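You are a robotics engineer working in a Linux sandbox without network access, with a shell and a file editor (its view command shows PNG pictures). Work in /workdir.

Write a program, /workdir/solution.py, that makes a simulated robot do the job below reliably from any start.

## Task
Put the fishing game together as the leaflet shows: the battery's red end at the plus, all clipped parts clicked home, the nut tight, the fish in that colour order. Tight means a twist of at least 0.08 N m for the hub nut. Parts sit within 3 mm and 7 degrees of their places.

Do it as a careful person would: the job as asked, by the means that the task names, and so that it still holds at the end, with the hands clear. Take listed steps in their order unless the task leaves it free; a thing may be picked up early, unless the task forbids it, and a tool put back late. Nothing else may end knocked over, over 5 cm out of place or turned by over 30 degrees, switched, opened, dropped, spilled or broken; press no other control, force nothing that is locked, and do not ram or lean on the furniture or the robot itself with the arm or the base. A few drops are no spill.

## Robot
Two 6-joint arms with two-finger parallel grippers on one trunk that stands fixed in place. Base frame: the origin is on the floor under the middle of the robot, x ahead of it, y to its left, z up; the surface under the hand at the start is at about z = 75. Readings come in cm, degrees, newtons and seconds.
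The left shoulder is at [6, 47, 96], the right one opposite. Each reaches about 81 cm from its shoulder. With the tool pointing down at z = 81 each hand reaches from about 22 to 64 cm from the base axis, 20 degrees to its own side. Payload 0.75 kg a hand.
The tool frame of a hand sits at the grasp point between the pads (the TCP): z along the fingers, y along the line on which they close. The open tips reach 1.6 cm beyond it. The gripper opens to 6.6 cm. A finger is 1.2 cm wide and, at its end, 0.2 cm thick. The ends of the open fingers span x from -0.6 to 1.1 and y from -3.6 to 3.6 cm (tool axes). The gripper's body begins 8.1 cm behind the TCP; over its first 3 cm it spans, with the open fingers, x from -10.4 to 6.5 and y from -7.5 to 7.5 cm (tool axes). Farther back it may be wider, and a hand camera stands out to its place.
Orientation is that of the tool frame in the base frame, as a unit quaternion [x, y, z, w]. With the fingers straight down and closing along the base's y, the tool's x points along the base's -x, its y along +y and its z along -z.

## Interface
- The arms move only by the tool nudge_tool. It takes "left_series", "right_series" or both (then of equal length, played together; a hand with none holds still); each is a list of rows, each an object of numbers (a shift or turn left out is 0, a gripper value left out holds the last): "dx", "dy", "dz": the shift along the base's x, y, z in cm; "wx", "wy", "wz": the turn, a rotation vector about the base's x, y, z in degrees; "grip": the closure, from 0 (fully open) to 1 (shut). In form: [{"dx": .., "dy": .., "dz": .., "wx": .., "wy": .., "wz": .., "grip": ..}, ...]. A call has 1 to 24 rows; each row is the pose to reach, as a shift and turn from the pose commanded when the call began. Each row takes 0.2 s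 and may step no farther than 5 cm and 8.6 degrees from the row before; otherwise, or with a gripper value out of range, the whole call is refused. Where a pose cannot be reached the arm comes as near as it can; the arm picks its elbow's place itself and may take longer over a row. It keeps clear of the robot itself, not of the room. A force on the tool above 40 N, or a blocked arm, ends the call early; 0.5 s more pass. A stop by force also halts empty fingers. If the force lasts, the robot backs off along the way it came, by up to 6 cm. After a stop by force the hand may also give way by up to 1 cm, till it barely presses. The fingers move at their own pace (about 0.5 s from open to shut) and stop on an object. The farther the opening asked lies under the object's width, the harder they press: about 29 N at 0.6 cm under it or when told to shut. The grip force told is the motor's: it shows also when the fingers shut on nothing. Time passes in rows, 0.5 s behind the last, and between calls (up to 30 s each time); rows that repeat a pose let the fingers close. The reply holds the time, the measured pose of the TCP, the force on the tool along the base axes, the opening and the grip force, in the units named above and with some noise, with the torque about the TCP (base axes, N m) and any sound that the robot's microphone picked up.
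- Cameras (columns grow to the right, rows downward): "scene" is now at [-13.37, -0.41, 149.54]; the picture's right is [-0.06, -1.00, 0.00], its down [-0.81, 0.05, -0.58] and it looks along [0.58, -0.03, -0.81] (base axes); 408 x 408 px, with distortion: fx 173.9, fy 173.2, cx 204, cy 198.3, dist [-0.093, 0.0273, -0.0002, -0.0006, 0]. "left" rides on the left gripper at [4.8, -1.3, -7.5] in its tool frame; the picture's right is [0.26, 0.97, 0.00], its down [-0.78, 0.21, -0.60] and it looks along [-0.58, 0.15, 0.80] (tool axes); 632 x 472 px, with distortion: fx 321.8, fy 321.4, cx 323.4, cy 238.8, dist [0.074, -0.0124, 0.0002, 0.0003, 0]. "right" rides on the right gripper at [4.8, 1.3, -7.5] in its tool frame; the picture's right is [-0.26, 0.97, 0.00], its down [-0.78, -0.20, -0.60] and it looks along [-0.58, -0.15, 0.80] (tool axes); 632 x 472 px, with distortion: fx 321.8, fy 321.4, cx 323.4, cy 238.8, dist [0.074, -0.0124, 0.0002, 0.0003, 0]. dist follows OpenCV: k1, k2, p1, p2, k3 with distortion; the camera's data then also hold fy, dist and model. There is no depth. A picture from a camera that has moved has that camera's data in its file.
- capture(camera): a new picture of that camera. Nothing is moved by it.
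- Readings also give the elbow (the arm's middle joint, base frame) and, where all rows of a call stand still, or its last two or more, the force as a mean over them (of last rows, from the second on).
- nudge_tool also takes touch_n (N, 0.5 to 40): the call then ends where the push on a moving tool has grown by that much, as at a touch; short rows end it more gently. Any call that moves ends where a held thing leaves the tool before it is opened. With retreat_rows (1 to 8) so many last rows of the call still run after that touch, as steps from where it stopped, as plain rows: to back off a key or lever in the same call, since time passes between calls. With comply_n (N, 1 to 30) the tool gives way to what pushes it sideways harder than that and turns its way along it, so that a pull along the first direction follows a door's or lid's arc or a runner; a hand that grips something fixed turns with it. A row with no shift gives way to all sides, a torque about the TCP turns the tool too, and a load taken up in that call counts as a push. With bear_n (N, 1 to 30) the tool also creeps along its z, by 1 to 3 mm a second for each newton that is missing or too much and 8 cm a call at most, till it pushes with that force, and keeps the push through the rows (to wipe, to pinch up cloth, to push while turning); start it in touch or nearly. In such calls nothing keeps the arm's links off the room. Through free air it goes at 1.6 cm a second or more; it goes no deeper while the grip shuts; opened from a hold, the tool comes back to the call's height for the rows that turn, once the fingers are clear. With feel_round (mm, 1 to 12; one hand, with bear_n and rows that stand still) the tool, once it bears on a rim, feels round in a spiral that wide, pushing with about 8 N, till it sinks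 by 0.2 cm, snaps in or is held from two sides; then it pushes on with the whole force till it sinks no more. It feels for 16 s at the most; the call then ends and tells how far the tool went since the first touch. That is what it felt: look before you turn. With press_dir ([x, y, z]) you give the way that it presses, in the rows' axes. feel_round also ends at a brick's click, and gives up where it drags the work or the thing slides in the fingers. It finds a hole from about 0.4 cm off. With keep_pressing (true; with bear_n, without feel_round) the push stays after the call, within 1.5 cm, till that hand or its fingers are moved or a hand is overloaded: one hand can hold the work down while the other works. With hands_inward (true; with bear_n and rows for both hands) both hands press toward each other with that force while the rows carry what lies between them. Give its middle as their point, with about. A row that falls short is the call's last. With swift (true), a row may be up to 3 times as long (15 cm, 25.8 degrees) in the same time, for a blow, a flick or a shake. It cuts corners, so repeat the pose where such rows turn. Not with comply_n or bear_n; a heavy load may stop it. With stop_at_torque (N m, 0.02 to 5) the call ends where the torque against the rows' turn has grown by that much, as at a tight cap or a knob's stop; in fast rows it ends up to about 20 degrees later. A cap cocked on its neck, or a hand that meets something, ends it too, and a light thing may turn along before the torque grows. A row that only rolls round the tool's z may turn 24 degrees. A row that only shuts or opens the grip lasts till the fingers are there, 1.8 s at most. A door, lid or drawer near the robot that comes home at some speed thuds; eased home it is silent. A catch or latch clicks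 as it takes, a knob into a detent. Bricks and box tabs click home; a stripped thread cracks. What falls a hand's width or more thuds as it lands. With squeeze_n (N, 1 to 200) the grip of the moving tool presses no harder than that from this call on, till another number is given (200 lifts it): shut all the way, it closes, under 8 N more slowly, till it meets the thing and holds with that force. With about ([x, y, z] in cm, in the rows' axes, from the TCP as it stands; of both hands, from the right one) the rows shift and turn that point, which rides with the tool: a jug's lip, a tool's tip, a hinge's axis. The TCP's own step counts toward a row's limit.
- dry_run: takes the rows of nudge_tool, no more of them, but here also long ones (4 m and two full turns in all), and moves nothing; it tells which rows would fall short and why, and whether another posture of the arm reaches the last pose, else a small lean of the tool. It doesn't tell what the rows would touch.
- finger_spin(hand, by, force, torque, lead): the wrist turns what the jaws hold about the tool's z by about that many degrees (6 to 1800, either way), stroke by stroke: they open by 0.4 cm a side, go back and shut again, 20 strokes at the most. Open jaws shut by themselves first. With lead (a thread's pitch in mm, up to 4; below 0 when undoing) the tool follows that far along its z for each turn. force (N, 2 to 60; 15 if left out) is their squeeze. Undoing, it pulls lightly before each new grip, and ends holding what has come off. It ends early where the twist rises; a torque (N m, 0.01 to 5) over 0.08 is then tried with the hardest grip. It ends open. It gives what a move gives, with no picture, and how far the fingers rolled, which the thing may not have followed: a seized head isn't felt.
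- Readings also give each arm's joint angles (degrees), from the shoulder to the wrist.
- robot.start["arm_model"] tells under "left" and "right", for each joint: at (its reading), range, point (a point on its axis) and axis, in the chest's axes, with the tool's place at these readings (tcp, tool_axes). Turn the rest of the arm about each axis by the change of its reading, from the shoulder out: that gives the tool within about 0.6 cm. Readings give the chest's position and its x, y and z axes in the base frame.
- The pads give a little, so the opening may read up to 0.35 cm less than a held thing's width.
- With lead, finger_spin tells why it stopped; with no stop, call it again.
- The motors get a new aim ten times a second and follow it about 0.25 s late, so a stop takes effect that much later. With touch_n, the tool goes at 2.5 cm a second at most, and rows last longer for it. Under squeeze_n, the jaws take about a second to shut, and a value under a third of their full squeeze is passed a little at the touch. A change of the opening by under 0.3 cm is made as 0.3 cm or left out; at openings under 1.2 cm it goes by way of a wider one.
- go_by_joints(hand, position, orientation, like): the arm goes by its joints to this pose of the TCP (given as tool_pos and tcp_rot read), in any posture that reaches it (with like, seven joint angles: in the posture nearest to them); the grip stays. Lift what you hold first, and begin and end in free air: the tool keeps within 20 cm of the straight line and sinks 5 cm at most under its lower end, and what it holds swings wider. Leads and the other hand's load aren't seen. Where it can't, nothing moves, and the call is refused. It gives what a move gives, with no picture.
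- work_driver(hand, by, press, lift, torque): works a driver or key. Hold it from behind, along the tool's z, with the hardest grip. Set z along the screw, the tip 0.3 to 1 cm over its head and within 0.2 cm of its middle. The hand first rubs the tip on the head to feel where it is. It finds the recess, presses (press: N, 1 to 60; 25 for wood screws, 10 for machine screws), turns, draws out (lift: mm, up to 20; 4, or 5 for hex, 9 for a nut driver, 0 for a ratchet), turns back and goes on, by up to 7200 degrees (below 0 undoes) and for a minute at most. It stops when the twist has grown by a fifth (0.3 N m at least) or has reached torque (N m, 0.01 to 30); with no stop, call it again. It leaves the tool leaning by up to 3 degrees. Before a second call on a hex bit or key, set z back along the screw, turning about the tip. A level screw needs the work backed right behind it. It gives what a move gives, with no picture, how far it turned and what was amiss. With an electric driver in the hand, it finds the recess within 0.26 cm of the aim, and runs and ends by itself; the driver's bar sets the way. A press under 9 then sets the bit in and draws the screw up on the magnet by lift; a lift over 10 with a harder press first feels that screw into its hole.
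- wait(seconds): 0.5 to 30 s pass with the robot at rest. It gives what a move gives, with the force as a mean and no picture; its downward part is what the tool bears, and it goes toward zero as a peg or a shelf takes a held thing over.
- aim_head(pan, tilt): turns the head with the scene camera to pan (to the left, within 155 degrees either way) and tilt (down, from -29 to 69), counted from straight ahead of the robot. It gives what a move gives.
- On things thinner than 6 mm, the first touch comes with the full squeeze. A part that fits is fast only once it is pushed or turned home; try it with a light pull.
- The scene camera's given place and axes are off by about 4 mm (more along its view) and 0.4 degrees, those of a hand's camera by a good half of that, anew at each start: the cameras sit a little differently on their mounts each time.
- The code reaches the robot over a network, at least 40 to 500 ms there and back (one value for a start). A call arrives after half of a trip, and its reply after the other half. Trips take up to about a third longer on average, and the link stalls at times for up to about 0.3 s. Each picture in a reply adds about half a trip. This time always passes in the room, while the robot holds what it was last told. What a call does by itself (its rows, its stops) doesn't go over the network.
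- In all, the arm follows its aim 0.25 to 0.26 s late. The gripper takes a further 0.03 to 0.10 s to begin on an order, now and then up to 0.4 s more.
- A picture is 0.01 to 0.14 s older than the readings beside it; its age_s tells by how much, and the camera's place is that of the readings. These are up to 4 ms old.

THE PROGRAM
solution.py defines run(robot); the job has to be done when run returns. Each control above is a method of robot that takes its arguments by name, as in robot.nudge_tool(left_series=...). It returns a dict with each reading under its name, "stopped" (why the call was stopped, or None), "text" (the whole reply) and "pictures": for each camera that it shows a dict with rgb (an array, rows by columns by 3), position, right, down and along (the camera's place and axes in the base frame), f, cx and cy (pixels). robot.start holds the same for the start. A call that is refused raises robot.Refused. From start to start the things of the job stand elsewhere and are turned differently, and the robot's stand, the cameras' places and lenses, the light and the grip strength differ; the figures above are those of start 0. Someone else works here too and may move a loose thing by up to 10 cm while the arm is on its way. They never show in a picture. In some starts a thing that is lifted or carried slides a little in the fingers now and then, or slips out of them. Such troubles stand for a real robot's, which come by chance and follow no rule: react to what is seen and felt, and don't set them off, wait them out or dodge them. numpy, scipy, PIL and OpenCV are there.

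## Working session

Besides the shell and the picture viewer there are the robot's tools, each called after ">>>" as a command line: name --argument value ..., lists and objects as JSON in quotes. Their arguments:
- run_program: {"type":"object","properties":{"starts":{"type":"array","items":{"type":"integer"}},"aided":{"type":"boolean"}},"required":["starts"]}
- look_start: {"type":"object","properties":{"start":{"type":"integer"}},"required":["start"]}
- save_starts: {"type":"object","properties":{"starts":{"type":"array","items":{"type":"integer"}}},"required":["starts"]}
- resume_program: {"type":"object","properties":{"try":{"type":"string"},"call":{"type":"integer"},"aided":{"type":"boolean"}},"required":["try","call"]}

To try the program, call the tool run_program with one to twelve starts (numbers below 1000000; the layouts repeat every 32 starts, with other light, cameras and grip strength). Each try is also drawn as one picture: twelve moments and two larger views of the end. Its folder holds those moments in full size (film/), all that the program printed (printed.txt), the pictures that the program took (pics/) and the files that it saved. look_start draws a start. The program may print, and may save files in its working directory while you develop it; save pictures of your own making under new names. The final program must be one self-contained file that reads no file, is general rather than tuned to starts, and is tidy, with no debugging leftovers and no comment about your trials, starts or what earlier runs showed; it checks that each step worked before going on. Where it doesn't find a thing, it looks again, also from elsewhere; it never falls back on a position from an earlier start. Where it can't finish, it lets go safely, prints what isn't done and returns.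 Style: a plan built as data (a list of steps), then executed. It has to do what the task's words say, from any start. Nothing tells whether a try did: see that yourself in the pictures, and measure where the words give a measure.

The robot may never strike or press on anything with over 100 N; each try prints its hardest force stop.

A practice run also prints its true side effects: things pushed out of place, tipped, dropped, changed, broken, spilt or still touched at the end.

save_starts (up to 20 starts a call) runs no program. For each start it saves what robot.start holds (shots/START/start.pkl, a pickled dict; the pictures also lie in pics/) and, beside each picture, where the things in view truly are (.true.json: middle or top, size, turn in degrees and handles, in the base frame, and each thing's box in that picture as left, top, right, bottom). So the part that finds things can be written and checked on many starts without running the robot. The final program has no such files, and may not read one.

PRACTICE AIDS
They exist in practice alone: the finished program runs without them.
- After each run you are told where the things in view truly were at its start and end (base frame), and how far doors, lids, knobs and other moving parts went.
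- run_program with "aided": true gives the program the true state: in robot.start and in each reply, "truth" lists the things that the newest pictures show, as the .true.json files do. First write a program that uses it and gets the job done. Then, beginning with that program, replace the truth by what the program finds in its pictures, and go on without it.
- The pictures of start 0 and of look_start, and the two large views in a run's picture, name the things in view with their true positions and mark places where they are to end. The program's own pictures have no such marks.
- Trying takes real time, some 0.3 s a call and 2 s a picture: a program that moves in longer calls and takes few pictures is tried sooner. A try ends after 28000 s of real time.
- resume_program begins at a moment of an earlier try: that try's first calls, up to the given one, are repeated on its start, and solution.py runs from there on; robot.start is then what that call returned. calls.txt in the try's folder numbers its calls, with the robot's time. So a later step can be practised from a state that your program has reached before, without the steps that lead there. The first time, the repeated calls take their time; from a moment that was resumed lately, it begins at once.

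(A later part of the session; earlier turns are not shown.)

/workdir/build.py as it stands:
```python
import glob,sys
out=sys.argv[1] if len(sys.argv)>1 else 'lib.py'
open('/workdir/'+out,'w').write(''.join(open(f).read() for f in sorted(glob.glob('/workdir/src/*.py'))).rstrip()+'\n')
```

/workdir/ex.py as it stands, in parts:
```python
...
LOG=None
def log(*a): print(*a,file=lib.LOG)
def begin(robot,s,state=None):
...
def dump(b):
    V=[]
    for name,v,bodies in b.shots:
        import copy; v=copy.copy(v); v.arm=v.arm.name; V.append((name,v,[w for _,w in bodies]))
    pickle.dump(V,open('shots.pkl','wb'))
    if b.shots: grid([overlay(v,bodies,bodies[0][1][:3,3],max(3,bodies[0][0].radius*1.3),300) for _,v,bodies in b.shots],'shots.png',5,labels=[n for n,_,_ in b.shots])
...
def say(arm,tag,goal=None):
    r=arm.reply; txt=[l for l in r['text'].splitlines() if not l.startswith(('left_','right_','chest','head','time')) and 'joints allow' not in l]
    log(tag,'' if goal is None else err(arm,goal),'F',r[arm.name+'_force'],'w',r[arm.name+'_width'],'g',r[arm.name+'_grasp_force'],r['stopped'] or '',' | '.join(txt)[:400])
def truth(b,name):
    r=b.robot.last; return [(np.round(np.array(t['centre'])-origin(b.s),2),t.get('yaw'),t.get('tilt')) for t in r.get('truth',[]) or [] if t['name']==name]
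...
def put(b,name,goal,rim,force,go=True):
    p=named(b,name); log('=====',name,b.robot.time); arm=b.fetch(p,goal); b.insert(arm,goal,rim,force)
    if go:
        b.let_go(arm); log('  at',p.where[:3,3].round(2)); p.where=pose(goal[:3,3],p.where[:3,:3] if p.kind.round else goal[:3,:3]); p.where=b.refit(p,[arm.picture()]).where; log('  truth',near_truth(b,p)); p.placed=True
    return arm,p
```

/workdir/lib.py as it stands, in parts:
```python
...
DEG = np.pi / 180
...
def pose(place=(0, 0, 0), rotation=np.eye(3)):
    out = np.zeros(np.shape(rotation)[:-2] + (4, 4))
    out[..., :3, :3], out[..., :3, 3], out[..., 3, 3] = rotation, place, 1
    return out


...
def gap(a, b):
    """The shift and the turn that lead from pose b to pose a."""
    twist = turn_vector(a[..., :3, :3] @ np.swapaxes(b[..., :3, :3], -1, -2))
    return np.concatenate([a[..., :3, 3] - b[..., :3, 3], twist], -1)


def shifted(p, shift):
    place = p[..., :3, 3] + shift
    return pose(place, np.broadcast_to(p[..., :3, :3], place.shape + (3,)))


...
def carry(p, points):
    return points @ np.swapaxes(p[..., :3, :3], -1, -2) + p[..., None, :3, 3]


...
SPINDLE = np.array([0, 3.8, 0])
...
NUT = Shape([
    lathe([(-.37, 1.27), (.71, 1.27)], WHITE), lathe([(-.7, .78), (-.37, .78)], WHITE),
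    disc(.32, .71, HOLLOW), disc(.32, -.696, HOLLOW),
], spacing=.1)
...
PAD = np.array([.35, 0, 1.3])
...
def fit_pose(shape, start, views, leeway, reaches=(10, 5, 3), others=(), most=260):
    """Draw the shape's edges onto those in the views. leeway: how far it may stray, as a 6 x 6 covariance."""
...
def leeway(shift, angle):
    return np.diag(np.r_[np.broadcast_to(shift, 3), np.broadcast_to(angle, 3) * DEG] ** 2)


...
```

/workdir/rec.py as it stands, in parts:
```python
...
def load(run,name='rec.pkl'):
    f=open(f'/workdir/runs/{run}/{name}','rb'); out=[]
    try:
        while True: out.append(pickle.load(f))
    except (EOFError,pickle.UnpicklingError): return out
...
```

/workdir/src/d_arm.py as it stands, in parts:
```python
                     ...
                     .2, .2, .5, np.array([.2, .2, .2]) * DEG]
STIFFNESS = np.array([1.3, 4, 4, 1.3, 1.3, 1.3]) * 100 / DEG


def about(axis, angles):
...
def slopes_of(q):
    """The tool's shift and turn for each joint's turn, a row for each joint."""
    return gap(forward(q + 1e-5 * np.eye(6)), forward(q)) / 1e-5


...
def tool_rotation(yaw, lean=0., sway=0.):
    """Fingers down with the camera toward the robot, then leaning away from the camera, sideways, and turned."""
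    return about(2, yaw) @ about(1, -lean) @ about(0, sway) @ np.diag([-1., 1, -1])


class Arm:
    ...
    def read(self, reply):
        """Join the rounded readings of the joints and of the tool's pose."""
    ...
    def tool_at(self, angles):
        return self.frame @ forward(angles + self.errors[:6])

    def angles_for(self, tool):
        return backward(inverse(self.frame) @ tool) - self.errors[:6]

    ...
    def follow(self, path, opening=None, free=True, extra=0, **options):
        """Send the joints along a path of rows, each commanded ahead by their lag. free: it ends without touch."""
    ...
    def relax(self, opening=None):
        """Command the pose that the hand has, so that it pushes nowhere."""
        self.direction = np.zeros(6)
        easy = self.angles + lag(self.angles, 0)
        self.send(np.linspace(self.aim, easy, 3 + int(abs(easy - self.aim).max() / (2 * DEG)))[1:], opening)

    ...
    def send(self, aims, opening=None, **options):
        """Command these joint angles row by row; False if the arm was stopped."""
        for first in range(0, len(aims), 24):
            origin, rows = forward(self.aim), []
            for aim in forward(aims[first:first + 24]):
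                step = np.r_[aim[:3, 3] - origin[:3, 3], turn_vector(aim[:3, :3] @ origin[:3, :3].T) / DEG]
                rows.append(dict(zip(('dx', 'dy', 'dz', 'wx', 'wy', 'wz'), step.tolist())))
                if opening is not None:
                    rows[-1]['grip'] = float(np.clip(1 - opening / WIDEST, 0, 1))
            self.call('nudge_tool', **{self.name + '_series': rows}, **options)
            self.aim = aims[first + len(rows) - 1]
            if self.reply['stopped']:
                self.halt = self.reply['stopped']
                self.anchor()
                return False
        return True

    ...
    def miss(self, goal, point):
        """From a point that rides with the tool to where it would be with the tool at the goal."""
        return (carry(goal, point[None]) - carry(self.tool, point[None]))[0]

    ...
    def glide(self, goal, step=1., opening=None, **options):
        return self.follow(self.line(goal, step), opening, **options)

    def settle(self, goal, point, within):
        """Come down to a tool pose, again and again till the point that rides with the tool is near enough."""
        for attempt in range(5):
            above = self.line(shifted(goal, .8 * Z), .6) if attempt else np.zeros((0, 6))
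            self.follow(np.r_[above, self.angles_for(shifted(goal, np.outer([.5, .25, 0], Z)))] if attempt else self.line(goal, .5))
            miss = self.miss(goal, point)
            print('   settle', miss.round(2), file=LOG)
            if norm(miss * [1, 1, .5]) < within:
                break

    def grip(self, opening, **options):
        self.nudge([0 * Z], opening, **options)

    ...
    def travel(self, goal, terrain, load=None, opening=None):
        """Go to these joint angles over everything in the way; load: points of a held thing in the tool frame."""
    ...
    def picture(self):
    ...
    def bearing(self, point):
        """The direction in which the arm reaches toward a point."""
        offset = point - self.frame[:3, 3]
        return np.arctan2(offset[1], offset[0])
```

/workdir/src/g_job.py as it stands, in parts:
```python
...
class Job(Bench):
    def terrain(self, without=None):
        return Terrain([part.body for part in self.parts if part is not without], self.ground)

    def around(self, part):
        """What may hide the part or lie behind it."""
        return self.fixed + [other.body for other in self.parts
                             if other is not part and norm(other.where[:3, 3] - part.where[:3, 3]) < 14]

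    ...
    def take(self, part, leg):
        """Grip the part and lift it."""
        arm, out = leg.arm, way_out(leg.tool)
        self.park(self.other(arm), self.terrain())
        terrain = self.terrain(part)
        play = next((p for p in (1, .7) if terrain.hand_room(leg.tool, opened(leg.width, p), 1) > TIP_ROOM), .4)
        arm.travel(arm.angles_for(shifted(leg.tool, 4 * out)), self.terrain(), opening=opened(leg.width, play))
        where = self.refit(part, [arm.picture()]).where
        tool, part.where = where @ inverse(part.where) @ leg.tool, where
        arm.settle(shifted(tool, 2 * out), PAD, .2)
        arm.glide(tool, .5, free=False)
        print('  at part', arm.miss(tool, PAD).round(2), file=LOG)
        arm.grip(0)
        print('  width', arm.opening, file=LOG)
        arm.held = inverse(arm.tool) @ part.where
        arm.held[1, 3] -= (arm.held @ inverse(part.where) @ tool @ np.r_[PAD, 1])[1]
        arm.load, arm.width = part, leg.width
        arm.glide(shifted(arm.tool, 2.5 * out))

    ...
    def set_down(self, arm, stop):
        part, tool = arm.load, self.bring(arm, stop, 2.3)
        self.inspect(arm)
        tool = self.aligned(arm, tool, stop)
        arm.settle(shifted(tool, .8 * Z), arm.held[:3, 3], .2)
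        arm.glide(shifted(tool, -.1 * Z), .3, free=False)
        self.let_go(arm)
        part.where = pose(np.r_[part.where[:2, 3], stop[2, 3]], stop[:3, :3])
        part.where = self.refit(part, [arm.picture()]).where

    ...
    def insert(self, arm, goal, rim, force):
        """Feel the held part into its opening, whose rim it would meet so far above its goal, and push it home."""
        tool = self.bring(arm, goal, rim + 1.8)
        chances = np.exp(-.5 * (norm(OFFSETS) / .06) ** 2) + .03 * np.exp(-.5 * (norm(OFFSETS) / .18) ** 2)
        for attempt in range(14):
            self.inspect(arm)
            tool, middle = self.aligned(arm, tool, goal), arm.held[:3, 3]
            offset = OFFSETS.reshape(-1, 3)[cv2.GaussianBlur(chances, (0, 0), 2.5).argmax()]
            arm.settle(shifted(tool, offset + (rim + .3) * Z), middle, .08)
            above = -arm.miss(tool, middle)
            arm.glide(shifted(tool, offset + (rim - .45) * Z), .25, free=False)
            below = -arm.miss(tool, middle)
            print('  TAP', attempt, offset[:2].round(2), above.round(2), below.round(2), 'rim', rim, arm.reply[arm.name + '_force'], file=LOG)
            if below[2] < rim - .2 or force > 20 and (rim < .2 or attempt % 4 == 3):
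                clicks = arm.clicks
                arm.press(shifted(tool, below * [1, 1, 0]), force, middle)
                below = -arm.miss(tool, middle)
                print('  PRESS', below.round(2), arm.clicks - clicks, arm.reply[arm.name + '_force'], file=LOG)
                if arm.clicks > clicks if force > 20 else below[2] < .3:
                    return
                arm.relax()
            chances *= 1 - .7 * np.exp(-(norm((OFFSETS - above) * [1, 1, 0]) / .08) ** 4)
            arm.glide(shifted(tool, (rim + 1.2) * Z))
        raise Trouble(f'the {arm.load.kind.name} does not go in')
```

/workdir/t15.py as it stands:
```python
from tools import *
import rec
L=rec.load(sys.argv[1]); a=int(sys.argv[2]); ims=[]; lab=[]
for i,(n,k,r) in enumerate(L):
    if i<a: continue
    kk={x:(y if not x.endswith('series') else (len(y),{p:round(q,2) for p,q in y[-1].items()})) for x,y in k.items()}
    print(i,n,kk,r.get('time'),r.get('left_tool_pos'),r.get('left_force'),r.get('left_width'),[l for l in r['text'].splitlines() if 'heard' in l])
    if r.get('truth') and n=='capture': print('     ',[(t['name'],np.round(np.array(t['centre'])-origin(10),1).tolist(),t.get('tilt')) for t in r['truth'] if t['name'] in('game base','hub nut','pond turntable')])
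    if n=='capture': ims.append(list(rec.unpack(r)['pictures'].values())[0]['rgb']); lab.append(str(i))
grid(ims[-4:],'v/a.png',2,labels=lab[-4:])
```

```bash
cd /workdir && cat runs/025_start10/log.txt | grep -v settle | tail -n +20| cut -c1-220
```

```text
  TAP 3 [ 0.   -0.02] [-0.12  0.1   4.17] [ 0.04 -0.06  3.89] rim 4.05 [1.2, -1.1, 2.7]
  in hand 0.72 [-0.04 -0.03  0.    0.   -0.    0.  ]
  base 0.6 [ 0.01 -0.09 -0.  ] 0.11
  TAP 4 [ 0.   -0.02] [-0.03 -0.01  4.26] [ 0.06 -0.18  3.65] rim 4.05 [2.2, -2.3, 1.8]
  PRESS [ 0.21 -0.2   2.75] 0 [-4.5, 9.5, 30.2]
  in hand 0.71 [-0.11 -0.08 -0.2  -0.01  0.04  0.  ]
  base 0.59 [ 0.04 -0.08  0.  ] 0.16
  TAP 5 [ 0.05 -0.02] [ 0.01 -0.08  4.3 ] [-0.01 -0.04  3.68] rim 4.05 [-1.4, 2.5, 2.1]
  PRESS [ 0.12 -0.11  0.18] 0 [-1.6, 1.1, 10.5]
  at [0.07 3.69 5.16]
  refit turntable 0.76 [ 0.01 -0.06  0.01] [0.01 3.74 4.96]
  truth (array([0. , 3.7, 5. ]), -90.0, 0)
===== nut 202.3
leg nut left cost 0.0 0.0 tilt 0 None
  refit nut 0.76 [0.   0.06 0.02] [-7.71 17.66  2.14]
  at part [-0.05  0.02 -0.05]
  width 2.48
  tool for [0.]
  in hand 0.73 [-0.02 -0.02  0.06 -0.    0.03 -0.  ]
  base 0.7 [ 0.04 -0.03  0.01] 0.03
  TAP 0 [0. 0.] [ 0.02 -0.04  0.87] [0.01 0.   0.12] rim 0.6 [1.9, -1.9, 2.1]
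  PRESS [ 0.04  0.07 -0.06] 0 [-2.9, 5.6, 7.9]
  at [0.04 3.82 7.65]
  refit nut 0.75 [0.03 0.01 0.02] [0.03 3.81 7.72]
  truth (array([0. , 3.8, 7.7]), -91.0, 0)
[[ -58.206   52.899   47.546    1.076   79.494 -151.575]
 [ -58.206   52.899   47.546    1.076   79.494  148.425]]
```

```bash
cd /workdir && head -48 runs/025_start10/log.txt | cut -c1-220; python3 t15.py 025_start10 1 | cut -c1-250 | sed -n '8,30p;70,80p'
```

```text
===== turntable 114.1
leg turntable left cost 0.0 0.0 tilt 0 None
  refit turntable 0.82 [-0.03  0.01 -0.  ] [ 3.95 25.53  2.76]
   settle [-0.02 -0.01 -0.15]
  at part [ 0.04  0.1  -0.11]
  width 3.05
  tool for [0.]
  in hand 0.75 [ 0.02 -0.01  0.02 -0.   -0.    0.  ]
  base 0.57 [0.04 0.   0.  ] -0.0
   settle [-0.09 -0.08  0.1 ]
   settle [ 0.04 -0.15  0.48]
   settle [ 0.03  0.12 -0.22]
   settle [-0.07 -0.02 -0.26]
   settle [ 0.17 -0.02  0.04]
  TAP 0 [0. 0.] [-0.17  0.02  4.31] [0.03 0.06 3.63] rim 4.05 [-0.1, -1.4, 2.3]
  PRESS [ 0.3  -0.09  2.69] 0 [-9.4, 14.2, 28.4]
  in hand 0.72 [-0.03 -0.01 -0.13 -0.01  0.01  0.  ]
  base 0.61 [0.   0.01 0.  ] -0.05
   settle [-0.01 -0.03  0.07]
  TAP 1 [0. 0.] [0.01 0.03 4.28] [0.09 0.04 3.74] rim 4.05 [1.4, -1.7, 1.9]
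  PRESS [ 0.31 -0.17  2.76] 0 [-4.7, 7.4, 30.4]
  in hand 0.73 [ 0.01 -0.01 -0.04 -0.02  0.06  0.01]
  base 0.63 [-0.01 -0.09  0.  ] 0.14
   settle [ 0.02  0.17 -0.07]
   settle [-0.11 -0.19  0.1 ]
   settle [ 0.09  0.05 -0.2 ]
   settle [-0.02 -0.18  0.17]
   settle [ 0.07  0.11 -0.09]
  TAP 2 [ 0.   -0.02] [-0.07 -0.13  4.44] [ 0.14 -0.07  3.9 ] rim 4.05 [0.1, -1.2, 1.6]
  in hand 0.72 [ 0.02  0.01  0.03  0.   -0.   -0.  ]
  base 0.61 [ 0.   -0.07 -0.  ] 0.16
   settle [-0.16  0.01 -0.28]
   settle [0.04 0.04 0.17]
   settle [ 0.03 -0.17  0.12]
   settle [ 0.03  0.01 -0.25]
   settle [ 0.12 -0.12  0.18]
  TAP 3 [ 0.   -0.02] [-0.12  0.1   4.17] [ 0.04 -0.06  3.89] rim 4.05 [1.2, -1.1, 2.7]
  in hand 0.72 [-0.04 -0.03  0.    0.   -0.    0.  ]
  base 0.6 [ 0.01 -0.09 -0.  ] 0.11
   settle [-0.07  0.04 -0.37]
   settle [ 0.03 -0.02  0.09]
  TAP 4 [ 0.   -0.02] [-0.03 -0.01  4.26] [ 0.06 -0.18  3.65] rim 4.05 [2.2, -2.3, 1.8]
  PRESS [ 0.21 -0.2   2.75] 0 [-4.5, 9.5, 30.2]
  in hand 0.71 [-0.11 -0.08 -0.2  -0.01  0.04  0.  ]
  base 0.59 [ 0.04 -0.08  0.  ] 0.16
   settle [0.04 0.06 0.05]
  TAP 5 [ 0.05 -0.02] [ 0.01 -0.08  4.3 ] [-0.01 -0.04  3.68] rim 4.05 [-1.4, 2.5, 2.1]
  PRESS [ 0.12 -0.11  0.18] 0 [-1.6, 1.1, 10.5]
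7 nudge_tool {'left_series': (1, {'dx': 0.0, 'dy': -0.0, 'dz': 0.0, 'wx': 0.0, 'wy': 0.0, 'wz': 0.0, 'grip': 1.0})} 123.8 [40.62, 20.5, 79.78] [-2.3, 3.2, 5.2] 3.05 []
8 nudge_tool {'left_series': (3, {'dx': 0.49, 'dy': -0.52, 'dz': 3.82, 'wx': -1.31, 'wy': -1.44, 'wz': -0.17})} 125.2 [40.51, 20.53, 82.01] [0.2, 0.1, -6.7] 3.05 []
9 nudge_tool {'left_series': (10, {'dx': -4.67, 'dy': -21.25, 'dz': 4.54, 'wx': 0.75, 'wy': 0.99, 'wz': 0.88})} 128.1 [36.52, -1.53, 87.8] [-0.5, 0.2, 2.3] 3.05 []
10 capture {'camera': 'left'} None None None None []
      [('pond turntable', [-0.1, 3.5, 10.9], 0), ('hub nut', [-7.7, 17.6, 2.1], 0)]
11 nudge_tool {'left_series': (4, {'dx': 0.6, 'dy': 0.2, 'dz': 0.05, 'wx': -1.55, 'wy': -0.59, 'wz': 0.67})} 130.1 [36.73, -1.09, 86.08] [10.0, -16.1, -1.8] 3.05 []
12 nudge_tool {'left_series': (5, {'dx': -0.58, 'dy': -0.11, 'dz': -1.55, 'wx': 1.44, 'wy': 0.55, 'wz': -1.41})} 131.9 [36.59, -1.03, 85.71] [3.3, -5.7, 0.6] 3.05 []
13 nudge_tool {'left_series': (6, {'dx': 0.01, 'dy': -0.05, 'dz': 0.17, 'wx': -0.04, 'wy': -0.01, 'wz': 0.75})} 133.9 [36.57, -1.29, 86.41] [1.3, -1.8, 2.1] 3.05 []
14 nudge_tool {'left_series': (4, {'dx': 0.44, 'dy': 0.31, 'dz': -0.08, 'wx': -0.01, 'wy': 0.29, 'wz': -0.2})} 135.4 [36.7, -1.15, 86.45] [0.1, -0.9, 2.3] 3.05 []
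15 nudge_tool {'left_series': (4, {'dx': -0.45, 'dy': -0.28, 'dz': -0.09, 'wx': 0.16, 'wy': -0.16, 'wz': 0.17})} 137.1 [36.45, -1.16, 86.15] [0.5, -1.7, 1.8] 3.05 []
16 nudge_tool {'left_series': (3, {'dx': 0.49, 'dy': 0.26, 'dz': -0.74, 'wx': -0.14, 'wy': 0.16, 'wz': -0.17})} 138.4 [36.66, -1.13, 85.47] [-0.1, -1.4, 2.3] 3.05 []
17 nudge_tool {'left_series': (18, {'dx': -0.09, 'dy': 0.33, 'dz': -4.5, 'wx': 0.91, 'wy': 0.58, 'wz': -0.03})} 142.8 [36.91, -1.22, 84.53] [-9.4, 14.2, 28.4] 3.05 []
18 nudge_tool {'left_series': (3, {'dx': 0.32, 'dy': -0.76, 'dz': 4.59, 'wx': -3.0, 'wy': -1.79, 'wz': 0.04})} 144.2 [36.64, -1.08, 83.55] [4.2, -7.4, -3.8] 3.05 []
19 nudge_tool {'left_series': (4, {'dx': -0.44, 'dy': -0.2, 'dz': 3.54, 'wx': 0.29, 'wy': -0.1, 'wz': 0.11})} 145.8 [36.55, -1.09, 86.9] [0.9, -0.4, -6.4] 3.05 []
20 capture {'camera': 'left'} None None None None []
      [('pond turntable', [-0.1, 3.9, 10.2], 1), ('hub nut', [-7.7, 17.6, 2.1], 0)]
21 nudge_tool {'left_series': (2, {'dx': -0.1, 'dy': 0.13, 'dz': -1.35, 'wx': 0.08, 'wy': -0.24, 'wz': 0.22})} 147.4 [36.61, -1.15, 85.98] [10.5, -16.0, -2.8] 3.05 []
22 nudge_tool {'left_series': (3, {'dx': -0.12, 'dy': 0.18, 'dz': -2.31, 'wx': 1.35, 'wy': 0.75, 'wz': -0.05})} 148.9 [36.68, -1.13, 85.45] [1.4, -1.7, 1.9] 3.05 []
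23 nudge_tool {'left_series': (18, {'dx': 0.38, 'dy': 0.59, 'dz': -4.51, 'wx': 0.85, 'wy': 0.73, 'wz': -0.1})} 153.2 [36.89, -1.3, 84.46] [-4.7, 7.4, 30.4] 3.05 []
24 nudge_tool {'left_series': (3, {'dx': 0.28, 'dy': -0.83, 'dz': 4.65, 'wx': -3.13, 'wy': -1.85, 'wz': 0.11})} 154.6 [36.82, -1.27, 84.5] [-6.4, 8.9, -2.5] 3.05 []
25 nudge_tool {'left_series': (3, {'dx': -0.45, 'dy': -0.13, 'dz': 3.47, 'wx': 0.42, 'wy': -0.04, 'wz': 0.04})} 156.0 [36.62, -1.28, 86.78] [1.5, 0.3, -5.2] 3.05 []
26 capture {'camera': 'left'} None None None None []
      [('pond turntable', [-0.1, 3.7, 10.1], 4), ('hub nut', [-7.7, 17.6, 2.1], 0)]
61 nudge_tool {'left_series': (5, {'dx': -0.33, 'dy': -0.16, 'dz': -2.08, 'wx': 0.2, 'wy': -0.02, 'wz': 0.01})} 214.8 [28.4, 12.47, 78.47] [0.5, -0.4, 3.6] 4.56 []
62 nudge_tool {'left_series': (1, {'dx': 0.0, 'dy': 0.0, 'dz': -0.0, 'wx': 0.0, 'wy': 0.0, 'wz': 0.0, 'grip': 1.0})} 216.0 [28.41, 12.46, 78.42] [0.7, 0.5, 4.9] 2.48 []
63 nudge_tool {'left_series': (3, {'dx': 0.43, 'dy': -0.65, 'dz': 3.66, 'wx': -1.48, 'wy': -1.15, 'wz': 0.12})} 217.4 [28.39, 12.46, 80.85] [0.6, 0.2, -5.5] 2.48 []
64 nudge_tool {'left_series': (9, {'dx': 7.31, 'dy': -13.4, 'dz': 4.65, 'wx': 0.41, 'wy': 1.01, 'wz': 34.32})} 220.2 [35.99, -1.55, 86.41] [-1.4, 2.8, 2.1] 2.48 []
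65 capture {'camera': 'left'} None None None None []
      [('pond turntable', [0.0, 3.7, 5.0], 0), ('hub nut', [-0.2, 3.8, 10.1], 1)]
66 nudge_tool {'left_series': (4, {'dx': 0.53, 'dy': 0.26, 'dz': -1.48, 'wx': -1.42, 'wy': 1.3, 'wz': -0.08})} 222.3 [36.23, -1.58, 84.84] [-0.1, -0.7, 2.6] 2.48 []
67 nudge_tool {'left_series': (3, {'dx': -0.42, 'dy': -0.25, 'dz': -0.74, 'wx': 0.06, 'wy': -0.2, 'wz': 0.14})} 223.7 [36.23, -1.52, 84.09] [1.9, -1.9, 2.1] 2.48 []
68 nudge_tool {'left_series': (3, {'dx': -0.07, 'dy': 0.16, 'dz': -0.69, 'wx': 0.56, 'wy': 0.33, 'wz': -0.65})} 225.1 [36.25, -1.46, 83.91] [-2.9, 5.6, 7.9] 2.48 []
69 nudge_tool {'left_series': (2, {'dx': 0.48, 'dy': -0.21, 'dz': 1.47, 'wx': -1.42, 'wy': -0.75, 'wz': 0.44})} 226.4 [36.25, -1.51, 83.92] [6.4, -9.7, 1.7] 2.48 []
70 nudge_tool {'left_series': (1, {'dx': 0.0, 'dy': 0.0, 'dz': -0.0, 'wx': 0.0, 'wy': 0.0, 'wz': 0.0, 'grip': 0.52})} 228.3 [36.27, -1.55, 83.92] [3.2, -4.5, -0.3] 3.19 []
```

```bash
cd /workdir && python3 - <<'E'
import rec
L=rec.load('025_start10')
for n,k,r in L[-4:]:
    print(n,{x:(len(y),{p:round(q,2) for p,q in y[0].items()},{p:round(q,2) for p,q in y[-1].items()}) if x.endswith('series') else y for x,y in k.items()},r.get('left_joint angles'),r.get('left_tool_pos'),r['text'][:200] if 'left_tool' not in r['text'][:40] else [l for l in r['text'].splitlines() if not l.startswith(('left_','right_','chest','head','time'))])
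E
tail -5 runs/025_start10/log.txt
```

```text
nudge_tool {'left_series': (4, {'dx': 0.13, 'dy': -0.28, 'dz': 2.01, 'wx': -1.13, 'wy': -0.72, 'wz': 0.3}, {'dx': 0.04, 'dy': -0.16, 'dz': 5.01, 'wx': -1.13, 'wy': -0.72, 'wz': 0.35})} [57.9, 51.4, 0.0, 43.1, 0.5, 85.2, -60.8] [36.19, -1.56, 87.76] ["left joints allow a turn about the tool's z of: [110.0, -230.0]"]
capture {'camera': 'left'} None None taken
nudge_tool {'left_series': (24, {'dx': -0.13, 'dy': 0.16, 'dz': -1.79, 'wx': 1.64, 'wy': 0.79, 'wz': -5.42, 'grip': 0.45}, {'dx': -0.33, 'dy': 0.43, 'dz': -4.36, 'wx': 4.88, 'wy': -3.45, 'wz': -118.5, 'grip': 0.45})} [58.6, 52.8, 0.0, 44.8, -1.3, 82.9, -174.9] [36.1, -1.51, 85.46] ['left hand out of reach, approached as far as the arm can: row 24 (row 24: joint 6 at its end (1 is at the shoulder); short by 0.2 cm and 3.0 degrees)', "left joints allow a turn about the tool's z of: [0.0, -350.0]"]
nudge_tool {'left_series': (6, {'dx': 0.14, 'dy': -0.2, 'dz': 1.49, 'wx': -1.2, 'wy': -0.98, 'wz': -5.59, 'grip': 0.45}, {'dx': 0.17, 'dy': -0.17, 'dz': 1.02, 'wx': -0.51, 'wy': -1.69, 'wz': -30.27, 'grip': 0.45})} [58.8, 52.8, 0.0, 45.3, -1.6, 82.3, -175.2] [36.02, -1.52, 85.2] ['left hand out of reach, approached as far as the arm can: row 1 (row 1: joint 6 at its end (1 is at the shoulder); short by 1.3 cm and 6.0 degrees)', "left joints allow a turn about the tool's z of: [0.0, -350.0]"]
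  at [0.04 3.82 7.65]
  refit nut 0.75 [0.03 0.01 0.02] [0.03 3.81 7.72]
  truth (array([0. , 3.8, 7.7]), -91.0, 0)
[[ -58.206   52.899   47.546    1.076   79.494 -151.575]
 [ -58.206   52.899   47.546    1.076   79.494  148.425]]
```

```bash
cd /workdir && python3 - <<'E'
s=open('src/d_arm.py').read()
a=s.index("    def settle(self"); b=s.index("    def grip(self")
s=s[:a]+'''    def inch(self, goal, point, **options):
        """Bring a point of the tool exactly to where the goal has it, sideways first. Only the shoulder's pitch and
        the wrist move: the other joints stick and jump, so they are left at rest."""
        angles, path = self.angles.copy(), []
        end, drop = carry(goal, point[None])[0], self.miss(goal, point)[2]
        for share in np.linspace(1, 0, int(abs(drop) / .25) + 2)[1:]:
            tool, slopes = self.tool_at(angles), slopes_of(angles + self.errors[:6])[FINE_JOINTS]
            shifts, turns = slopes[:, :3] @ self.frame[:3, :3].T, slopes[:, 3:] @ self.frame[:3, :3].T
            wanted = np.r_[end - share * drop * Z - carry(tool, point[None])[0], gap(goal, tool)[3:] @ tool[:3, 2]]
            angles[FINE_JOINTS] += np.linalg.solve(
                np.c_[shifts + np.cross(turns, tool[:3, :3] @ point), turns @ tool[:3, 2]].T, wanted)
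            path.append(angles.copy())
        self.direction[[0, 2]] = 0
        return self.follow(np.array(path), **options)

    def approach(self, goal, point):
        """Come down to a tool pose in steps that get finer."""
        self.glide(shifted(goal, .7 * Z), .5)
        for height in (.3, 0):
            print('   step', self.miss(shifted(goal, (height + .35) * Z), point).round(2), file=LOG)
            self.inch(shifted(goal, height * Z), point)

'''+s[b:]
s=s.replace("STIFFNESS = np.array([1.3, 4, 4, 1.3, 1.3, 1.3]) * 100 / DEG\n","STIFFNESS = np.array([1.3, 4, 4, 1.3, 1.3, 1.3]) * 100 / DEG\nFINE_JOINTS = [1, 3, 4, 5]\n")
s=s.replace("""            if self.reply['stopped']:
                self.halt = self.reply['stopped']
""","""            if self.reply['stopped'] or 'out of reach' in self.reply['text']:
                self.halt = self.reply['stopped'] or 'out of reach'
""")
open('src/d_arm.py','w').write(s)
s=open('src/g_job.py').read()
s=s.replace("""        arm.settle(shifted(tool, 2 * out), PAD, .2)
        arm.glide(tool, .5, free=False)
""","""        arm.glide(shifted(tool, 2 * out))
        print('   step', arm.miss(shifted(tool, 2 * out), PAD).round(2), file=LOG)
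        arm.inch(tool, PAD, free=False)
""")
s=s.replace("""        arm.settle(shifted(tool, .8 * Z), arm.held[:3, 3], .2)
        arm.glide(shifted(tool, -.1 * Z), .3, free=False)
""","""        arm.glide(shifted(tool, .8 * Z))
        arm.inch(shifted(tool, -.1 * Z), arm.held[:3, 3], free=False)
""")
s=s.replace("""            arm.settle(shifted(tool, offset + (rim + .3) * Z), middle, .08)
""","""            arm.approach(shifted(tool, offset + (rim + .3) * Z), middle)
""")
s=s.replace("""            arm.glide(shifted(tool, offset + (rim - .45) * Z), .25, free=False)
""","""            arm.inch(shifted(tool, offset + (rim - .45) * Z), middle, free=False)
""")
s=s.replace("arm.glide(shifted(tool, (rim + 1.2) * Z))","arm.glide(shifted(tool, (rim + 1.7) * Z))")
open('src/g_job.py','w').write(s)
E
python3 build.py && cat > solution.py <<'E'
import sys; sys.path.insert(0,'/workdir')
from ex import *
def run(robot):
    b=begin(robot,10); R,L=b.arms
    try:
        put(b,'turntable',pose((0,3.8,4.95)),4.05,5)
        arm,p=put(b,'nut',pose((0,3.8,7.7)),.6,3); z=7.7
        def tools(z,yaws): return pose((0,3.8,z+.2+1.3),tool_rotation(yaws))
        ys=arm.bearing(SPINDLE)+np.radians(np.arange(150,-151,-7.5)); q=arm.angles_for(tools(z,ys)); log(np.degrees(q[[0,-1]]))
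        arm.travel(arm.angles_for(tools(z+3,ys[:1])[0]),b.terrain(),opening=3.6); done=0
        for k in range(16):
            T=tools(z,ys); arm.glide(shifted(T[0],.6*Z)); arm.inch(T[0],1.3*Z); sq=[6,6,8,12,20,200][done]
            arm.grip(0,squeeze_n=sq); say(arm,f'grip {sq}',T[0])
            sl=slopes_of(q[0]); extra=3*(-sl[:,:3]@arm.frame[2,:3])/STIFFNESS; arm.direction[:5]=0; q0=arm.angles.copy()
            for part in (T[1:21],T[21:]):
                path=arm.angles_for(part); path[:,:5]=q0[:5]
                arm.follow(path,free=False,extra=extra); say(arm,' turned',part[-1]); log('    torque',arm.reply[arm.name+'_torque'],round(np.array(arm.reply[arm.name+'_torque'])@arm.told[:3,2],2),arm.reply['time'])
            arm.relax(); arm.grip(3.6); v=arm.picture(); t=truth(b,'hub nut'); log('     truth',t,truth(b,'pond turntable'))
            f=fit_pose(NUT,pose((0,3.8,z)),[v],leeway([.03,.03,.2],[.5,.5,.1]),(8,4,3),b.around(p)); log('   seen',f.where[:3,3].round(2),round(f.score,2)); b.shots.append(('spin',v,[(NUT,f.where)]))
            if z-f.where[2,3]<.03 and k>1: done+=1
            if done>5: break
            z=f.where[2,3]
            arm.follow(arm.angles_for(tools(z+1.2,ys[::-1])))
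        arm.glide(shifted(arm.tool,4*Z))
    finally: dump(b)
E
```

```text
(no output)
```

>>> resume_program --try "013_start10" --call 57 --aided true

```text
start 10: the program crashed; ended at 425 s after 140 calls; force stops 0; side effects: fishing nut is still touched; picture: runs/026_start10/film.png
truly, at the start (base frame, cm): pond turntable middle [40.3, 20.5, 77.8], turned -90.0 degrees; red fish middle [42.9, -29.6, 78.1], turned -90.0 degrees; yellow fish middle [38.5, -24.0, 78.1], turned -90.0 degrees; white fish middle [47.3, -29.6, 78.1], turned -90.0 degrees; red fish middle [38.5, -35.2, 78.1], turned -90.0 degrees; yellow fish middle [42.9, -35.2, 78.1], turned -90.0 degrees; white fish middle [38.5, -29.6, 78.1], turned -90.0 degrees; red fish middle [47.3, -24.0, 78.1], turned -90.0 degrees; yellow fish middle [55.8, -37.2, 76.7], turned 167.0 degrees; white fish middle [42.9, -24.0, 78.1], turned -90.0 degrees; game battery middle [26.3, 20.0, 77.6], turned -90.0 degrees; geared motor middle [43.5, -43.8, 76.3], turned 178.0 degrees; drive cog middle [22.6, 27.7, 77.0], turned -131.0 degrees; motor housing middle [32.5, -34.0, 77.4], turned -90.0 degrees; hub nut middle [28.6, 12.6, 77.1], turned -124.0 degrees; fishing rod middle [26.3, -30.0, 77.5], turned -90.0 degrees
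truly, at the end (base frame, cm): pond turntable middle [36.2, -1.0, 80.0], turned 174.0 degrees; red fish middle [42.8, -29.4, 78.1], turned -90.0 degrees; yellow fish middle [38.4, -23.8, 78.1], turned -90.0 degrees; white fish middle [47.2, -29.4, 78.1], turned -90.0 degrees; red fish middle [38.4, -35.0, 78.1], turned -90.0 degrees; yellow fish middle [42.8, -35.0, 78.1], turned -90.0 degrees; white fish middle [38.4, -29.4, 78.1], turned -90.0 degrees; red fish middle [47.2, -23.8, 78.1], turned -90.0 degrees; yellow fish middle [55.8, -37.2, 76.7], turned 167.0 degrees; white fish middle [42.8, -23.8, 78.1], turned -90.0 degrees; game battery middle [26.1, 20.1, 77.6], turned -90.0 degrees; geared motor middle [43.5, -43.8, 76.3], turned 178.0 degrees; drive cog middle [22.4, 27.9, 77.0], turned -131.0 degrees; motor housing middle [32.4, -33.8, 77.4], turned -90.0 degrees; hub nut middle [36.2, -1.0, 82.1], turned -105.0 degrees; fishing rod middle [26.2, -29.9, 77.5], turned -90.0 degrees
Traceback (most recent call last):
  File "solution.py", line 17, in run
    arm.follow(path,free=False,extra=extra); say(arm,' turned',part[-1]); log('    torque',arm.reply[arm.name+'_torque'],round(np.array(arm.reply[arm.name+'_torque'])@arm.told[:3,2],2),arm.reply['time'])
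    ~~~~~~~~~~^^^^^^^^^^^^^^^^^^^^^^^^^^^^^
  File "/workdir/lib.py", line 651, in follow
    arrived = self.send(path + lag(path, np.array(directions)) + extra, opening, **options)
  File "/workdir/lib.py", line 689, in send
    self.call('nudge_tool', **{self.name + '_series': rows}, **options)
    ~~~~~~~~~^^^^^^^^^^^^^^^^^^^^^^^^^^^^^^^^^^^^^^^^^^^^^^^^^^^^^^^^^^
  File "/workdir/lib.py", line 638, in call
    raise Trouble(f'{control} was refused: {refusal}') from None
lib.Trouble: nudge_tool was refused: row 1 steps farther than a row can; nothing moved
```

```bash
cd /workdir && cat runs/026_start10/log.txt | cut -c1-170
```

```text
===== turntable 114.1
leg turntable left cost 0.0 0.0 tilt 0 None
  refit turntable 0.82 [-0.02  0.01 -0.01] [ 3.96 25.53  2.75]
   step [-0.07  0.   -0.24]
  at part [-0.1   0.05 -0.1 ]
  width 3.05
  tool for [0.]
  in hand 0.21 [-0.04  0.11  0.19  0.07  0.06 -0.01]
  base 0.62 [ 0.03 -0.    0.  ] 0.02
   step [-0.07 -0.06 -0.16]
   step [0.07 0.01 0.23]
  TAP 0 [0. 0.] [ 0.   -0.03  4.26] [-0.02 -0.    3.69] rim 4.05 [-8.0, 10.2, -1.2]
  PRESS [ 0.06 -0.05  0.46] 0 [2.1, -2.5, 11.3]
  in hand 0.48 [-0.02 -0.11  0.27 -0.01  0.02  0.01]
  base 0.44 [-0.01  0.05  0.  ] 0.01
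   step [-0.07 -0.11  0.02]
   step [ 0.18 -0.06  0.02]
  TAP 1 [0.   0.03] [0.15 0.1  4.49] [ 0.12 -0.07  3.8 ] rim 4.05 [1.8, -3.4, 2.1]
  PRESS [ 0.1  -0.1   0.14] 0 [-7.9, 10.1, 7.0]
  at [0.1  3.68 5.09]
  refit turntable 0.76 [ 0.02 -0.03 -0.  ] [0.02 3.77 4.95]
  truth (array([0. , 3.8, 5. ]), -90.0, 0)
===== nut 155.2
leg nut left cost 0.0 0.0 tilt 0 None
  refit nut 0.81 [0.   0.05 0.01] [-7.71 17.65  2.14]
   step [-0.05  0.09 -0.17]
  at part [ 0.01 -0.03 -0.05]
  width 2.48
  tool for [0.]
  in hand 0.69 [-0.04 -0.01  0.06 -0.    0.03 -0.  ]
  base 0.72 [ 0.04 -0.03  0.  ] 0.07
   step [-0.07  0.01  0.12]
   step [-0.02  0.05 -0.08]
  TAP 0 [0. 0.] [ 0.03 -0.08  1.14] [ 0.05 -0.01  0.43] rim 0.6 [1.3, -0.7, 2.6]
  in hand 0.59 [-0.05  0.03 -0.14 -0.   -0.01 -0.  ]
  base 0.7 [-0.05  0.05  0.01] 0.1
   step [ 0.04  0.01 -0.3 ]
   step [ 0.04 -0.04  0.05]
  TAP 1 [0.   0.03] [-0.01  0.02  0.92] [0.   0.01 0.08] rim 0.6 [-8.8, 13.2, 1.1]
  PRESS [ 0.03 -0.07  0.09] 0 [8.6, -15.9, 1.5]
  at [-0.01  3.81  7.8 ]
  refit nut 0.74 [-0.01  0.04  0.02] [-0.01  3.84  7.72]
  truth (array([0. , 3.8, 7.7]), -91.0, 0)
[[ -58.206   52.899   47.546    1.076   79.494 -151.575]
 [ -58.206   52.899   47.546    1.076   79.494  148.425]]
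grip 6 [ 0.01 -0.02 -0.22 -0.04  0.43 -0.33] F [-2.4, 4.7, 0.5] w 2.57 g 5.5  
 turned [ 0.06 -0.01 -0.39 -0.27  0.03  0.4 ] F [4.3, -7.5, 3.4] w 2.57 g 4.9  
    torque [0.02, -0.09, 0.1] -0.1 209.2
 turned [ 0.02  0.   -0.5  -0.16  0.71  0.72] F [-7.1, 11.5, 1.5] w 2.57 g 4.9  
    torque [-0.12, -0.06, 0.11] -0.11 214.0
     truth [(array([0. , 3.8, 7.6]), -30.0, 0)] [(array([0. , 3.8, 5. ]), -90.0, 0)]
   seen [-0.    3.77  7.64] 0.64
grip 6 [-0.02  0.07 -0.46  0.21  0.43 -0.2 ] F [-1.0, 2.4, 3.0] w 2.57 g 5.2  
 turned [ 0.03 -0.   -0.65 -0.11 -0.    0.5 ] F [5.4, -7.7, 2.8] w 2.57 g 5.8  
    torque [0.1, 0.0, 0.11] -0.11 235.1
 turned [-0.06  0.09 -0.79 -0.02  0.69  0.57] F [-6.2, 8.8, 3.2] w 2.57 g 5.8  
    torque [-0.09, 0.01, 0.1] -0.1 239.9
     truth [(array([0. , 3.8, 7.5]), 33.0, 0)] [(array([0. , 3.8, 5. ]), -90.0, 0)]
   seen [0.01 3.77 7.55] 0.62
grip 6 [-0.04  0.04 -0.43  0.17  0.94 -0.09] F [-6.1, 9.1, 1.3] w 2.57 g 5.2  
 turned [-0.    0.06 -0.88 -0.1   0.41  0.5 ] F [1.3, -1.9, 0.6] w 2.48 g 5.4  
    torque [-0.11, -0.02, 0.11] -0.11 262.0
 turned [-0.04  0.08 -0.98  0.19  1.49  0.59] F [2.6, -6.4, 5.7] w 2.48 g 5.5  
    torque [0.1, -0.01, 0.08] -0.08 266.7
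     truth [(array([0. , 3.8, 7.5]), 108.0, 0)] [(array([0. , 3.9, 5. ]), -90.0, 0)]
   seen [-0.01  3.85  7.51] 0.59
grip 6 [-0.05  0.01 -0.59  0.24  0.69 -0.22] F [-1.8, 1.8, 2.0] w 2.46 g 7.5  
 turned [ 0.02  0.02 -0.64 -0.06  0.1   0.52] F [4.9, -8.9, 5.2] w 2.46 g 8.1  
    torque [0.15, -0.01, 0.08] -0.08 288.4
 turned [ 0.07 -0.01 -0.73 -0.02  1.12  0.5 ] F [3.9, -7.3, 10.0] w 2.48 g 8.2  
    torque [0.09, 0.08, 0.09] -0.09 293.2
     truth [(array([0. , 3.8, 7.4]), 169.0, 0)] [(array([0. , 3.8, 5. ]), -90.0, 0)]
   seen [0.   3.76 7.4 ] 0.6
grip 6 [-0.01 -0.06  0.01 -0.46  0.45 -0.07] F [-4.2, 6.3, -0.6] w 2.46 g 7.9  
 turned [-0.01  0.06 -0.15 -0.23  0.52  0.71] F [0.6, -1.4, 4.6] w 2.46 g 8.0  
    torque [-0.03, -0.01, 0.1] -0.1 315.5
 turned [ 0.05 -0.08  0.21 -0.5   0.51  0.11] F [-7.7, 14.0, -3.2] w 2.48 g 8.0  
    torque [0.06, -0.11, 0.08] -0.08 320.4
     truth [(array([0. , 3.8, 7.3]), -131.0, 0)] [(array([0. , 3.8, 5. ]), -90.0, 0)]
   seen [0.01 3.78 7.28] 0.64
grip 6 [-0.02  0.11 -0.44  0.78  0.84 -0.02] F [-8.3, 13.5, 1.2] w 2.48 g 8.2  
 turned [ 0.02 -0.   -0.49  0.32  0.68  0.4 ] F [4.4, -8.0, 4.8] w 2.48 g 7.8  
    torque [0.1, 0.03, 0.1] -0.1 341.9
 turned [-0.04  0.04 -0.59  0.82  0.86  0.52] F [-0.1, -0.2, 5.7] w 2.48 g 7.5  
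    torque [0.07, 0.07, 0.11] -0.11 346.7
     truth [(array([0. , 3.8, 7.2]), -72.0, 0)] [(array([0. , 3.8, 5. ]), -90.0, 0)]
   seen [0.02 3.75 7.23] 0.61
grip 6 [-0.01  0.02 -0.33 -0.1   0.7  -0.1 ] F [-5.7, 9.7, 0.5] w 2.48 g 6.1  
 turned [ 0.03  0.04 -0.38 -0.09  0.27  0.56] F [6.4, -10.6, 4.2] w 2.48 g 5.7  
    torque [0.16, 0.08, 0.11] -0.11 367.9
 turned [ 0.03 -0.   -0.56 -0.35  0.91  0.53] F [4.3, -8.0, 7.6] w 2.48 g 5.9  
    torque [0.14, 0.06, 0.12] -0.12 372.7
     truth [(array([0. , 3.8, 7.1]), -12.0, 0)] [(array([0. , 3.8, 5. ]), -90.0, 0)]
   seen [0.04 3.78 7.12] 0.64
grip 6 [-0.02  0.05 -0.39  0.26  0.74 -0.28] F [-2.5, 4.6, 0.2] w 2.46 g 8.3  
 turned [-0.09  0.19 -0.61  0.31  0.66  0.19] F [1.8, -2.5, 2.7] w 2.48 g 4.7  
    torque [0.16, 0.01, 0.16] -0.16 394.5
 turned [ 1.27 -0.23 -0.24 -1.53 -0.18  1.05] F [3.1, -1.7, 0.2] w 1.54 g 2.8  
    torque [-0.13, -0.13, 0.16] -0.16 400.1
     truth [(array([-0.2,  4. ,  7.1]), -105.0, 0)] [(array([-0.2,  4. ,  5. ]), 174.0, 0)]
   seen [-0.04  3.98  7.34] 0.48
grip 6 [-0.1  -0.03 -0.05  0.15  0.62 -0.21] F [4.6, -9.3, 7.0] w 2.46 g 8.1  
 turned [-1.46 -0.81 -0.15  1.68  0.72 83.4 ] F [6.9, -12.1, 1.1] w 1.54 g 4.9  
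    torque [0.14, -0.02, 0.0] -0.0 424.2
```

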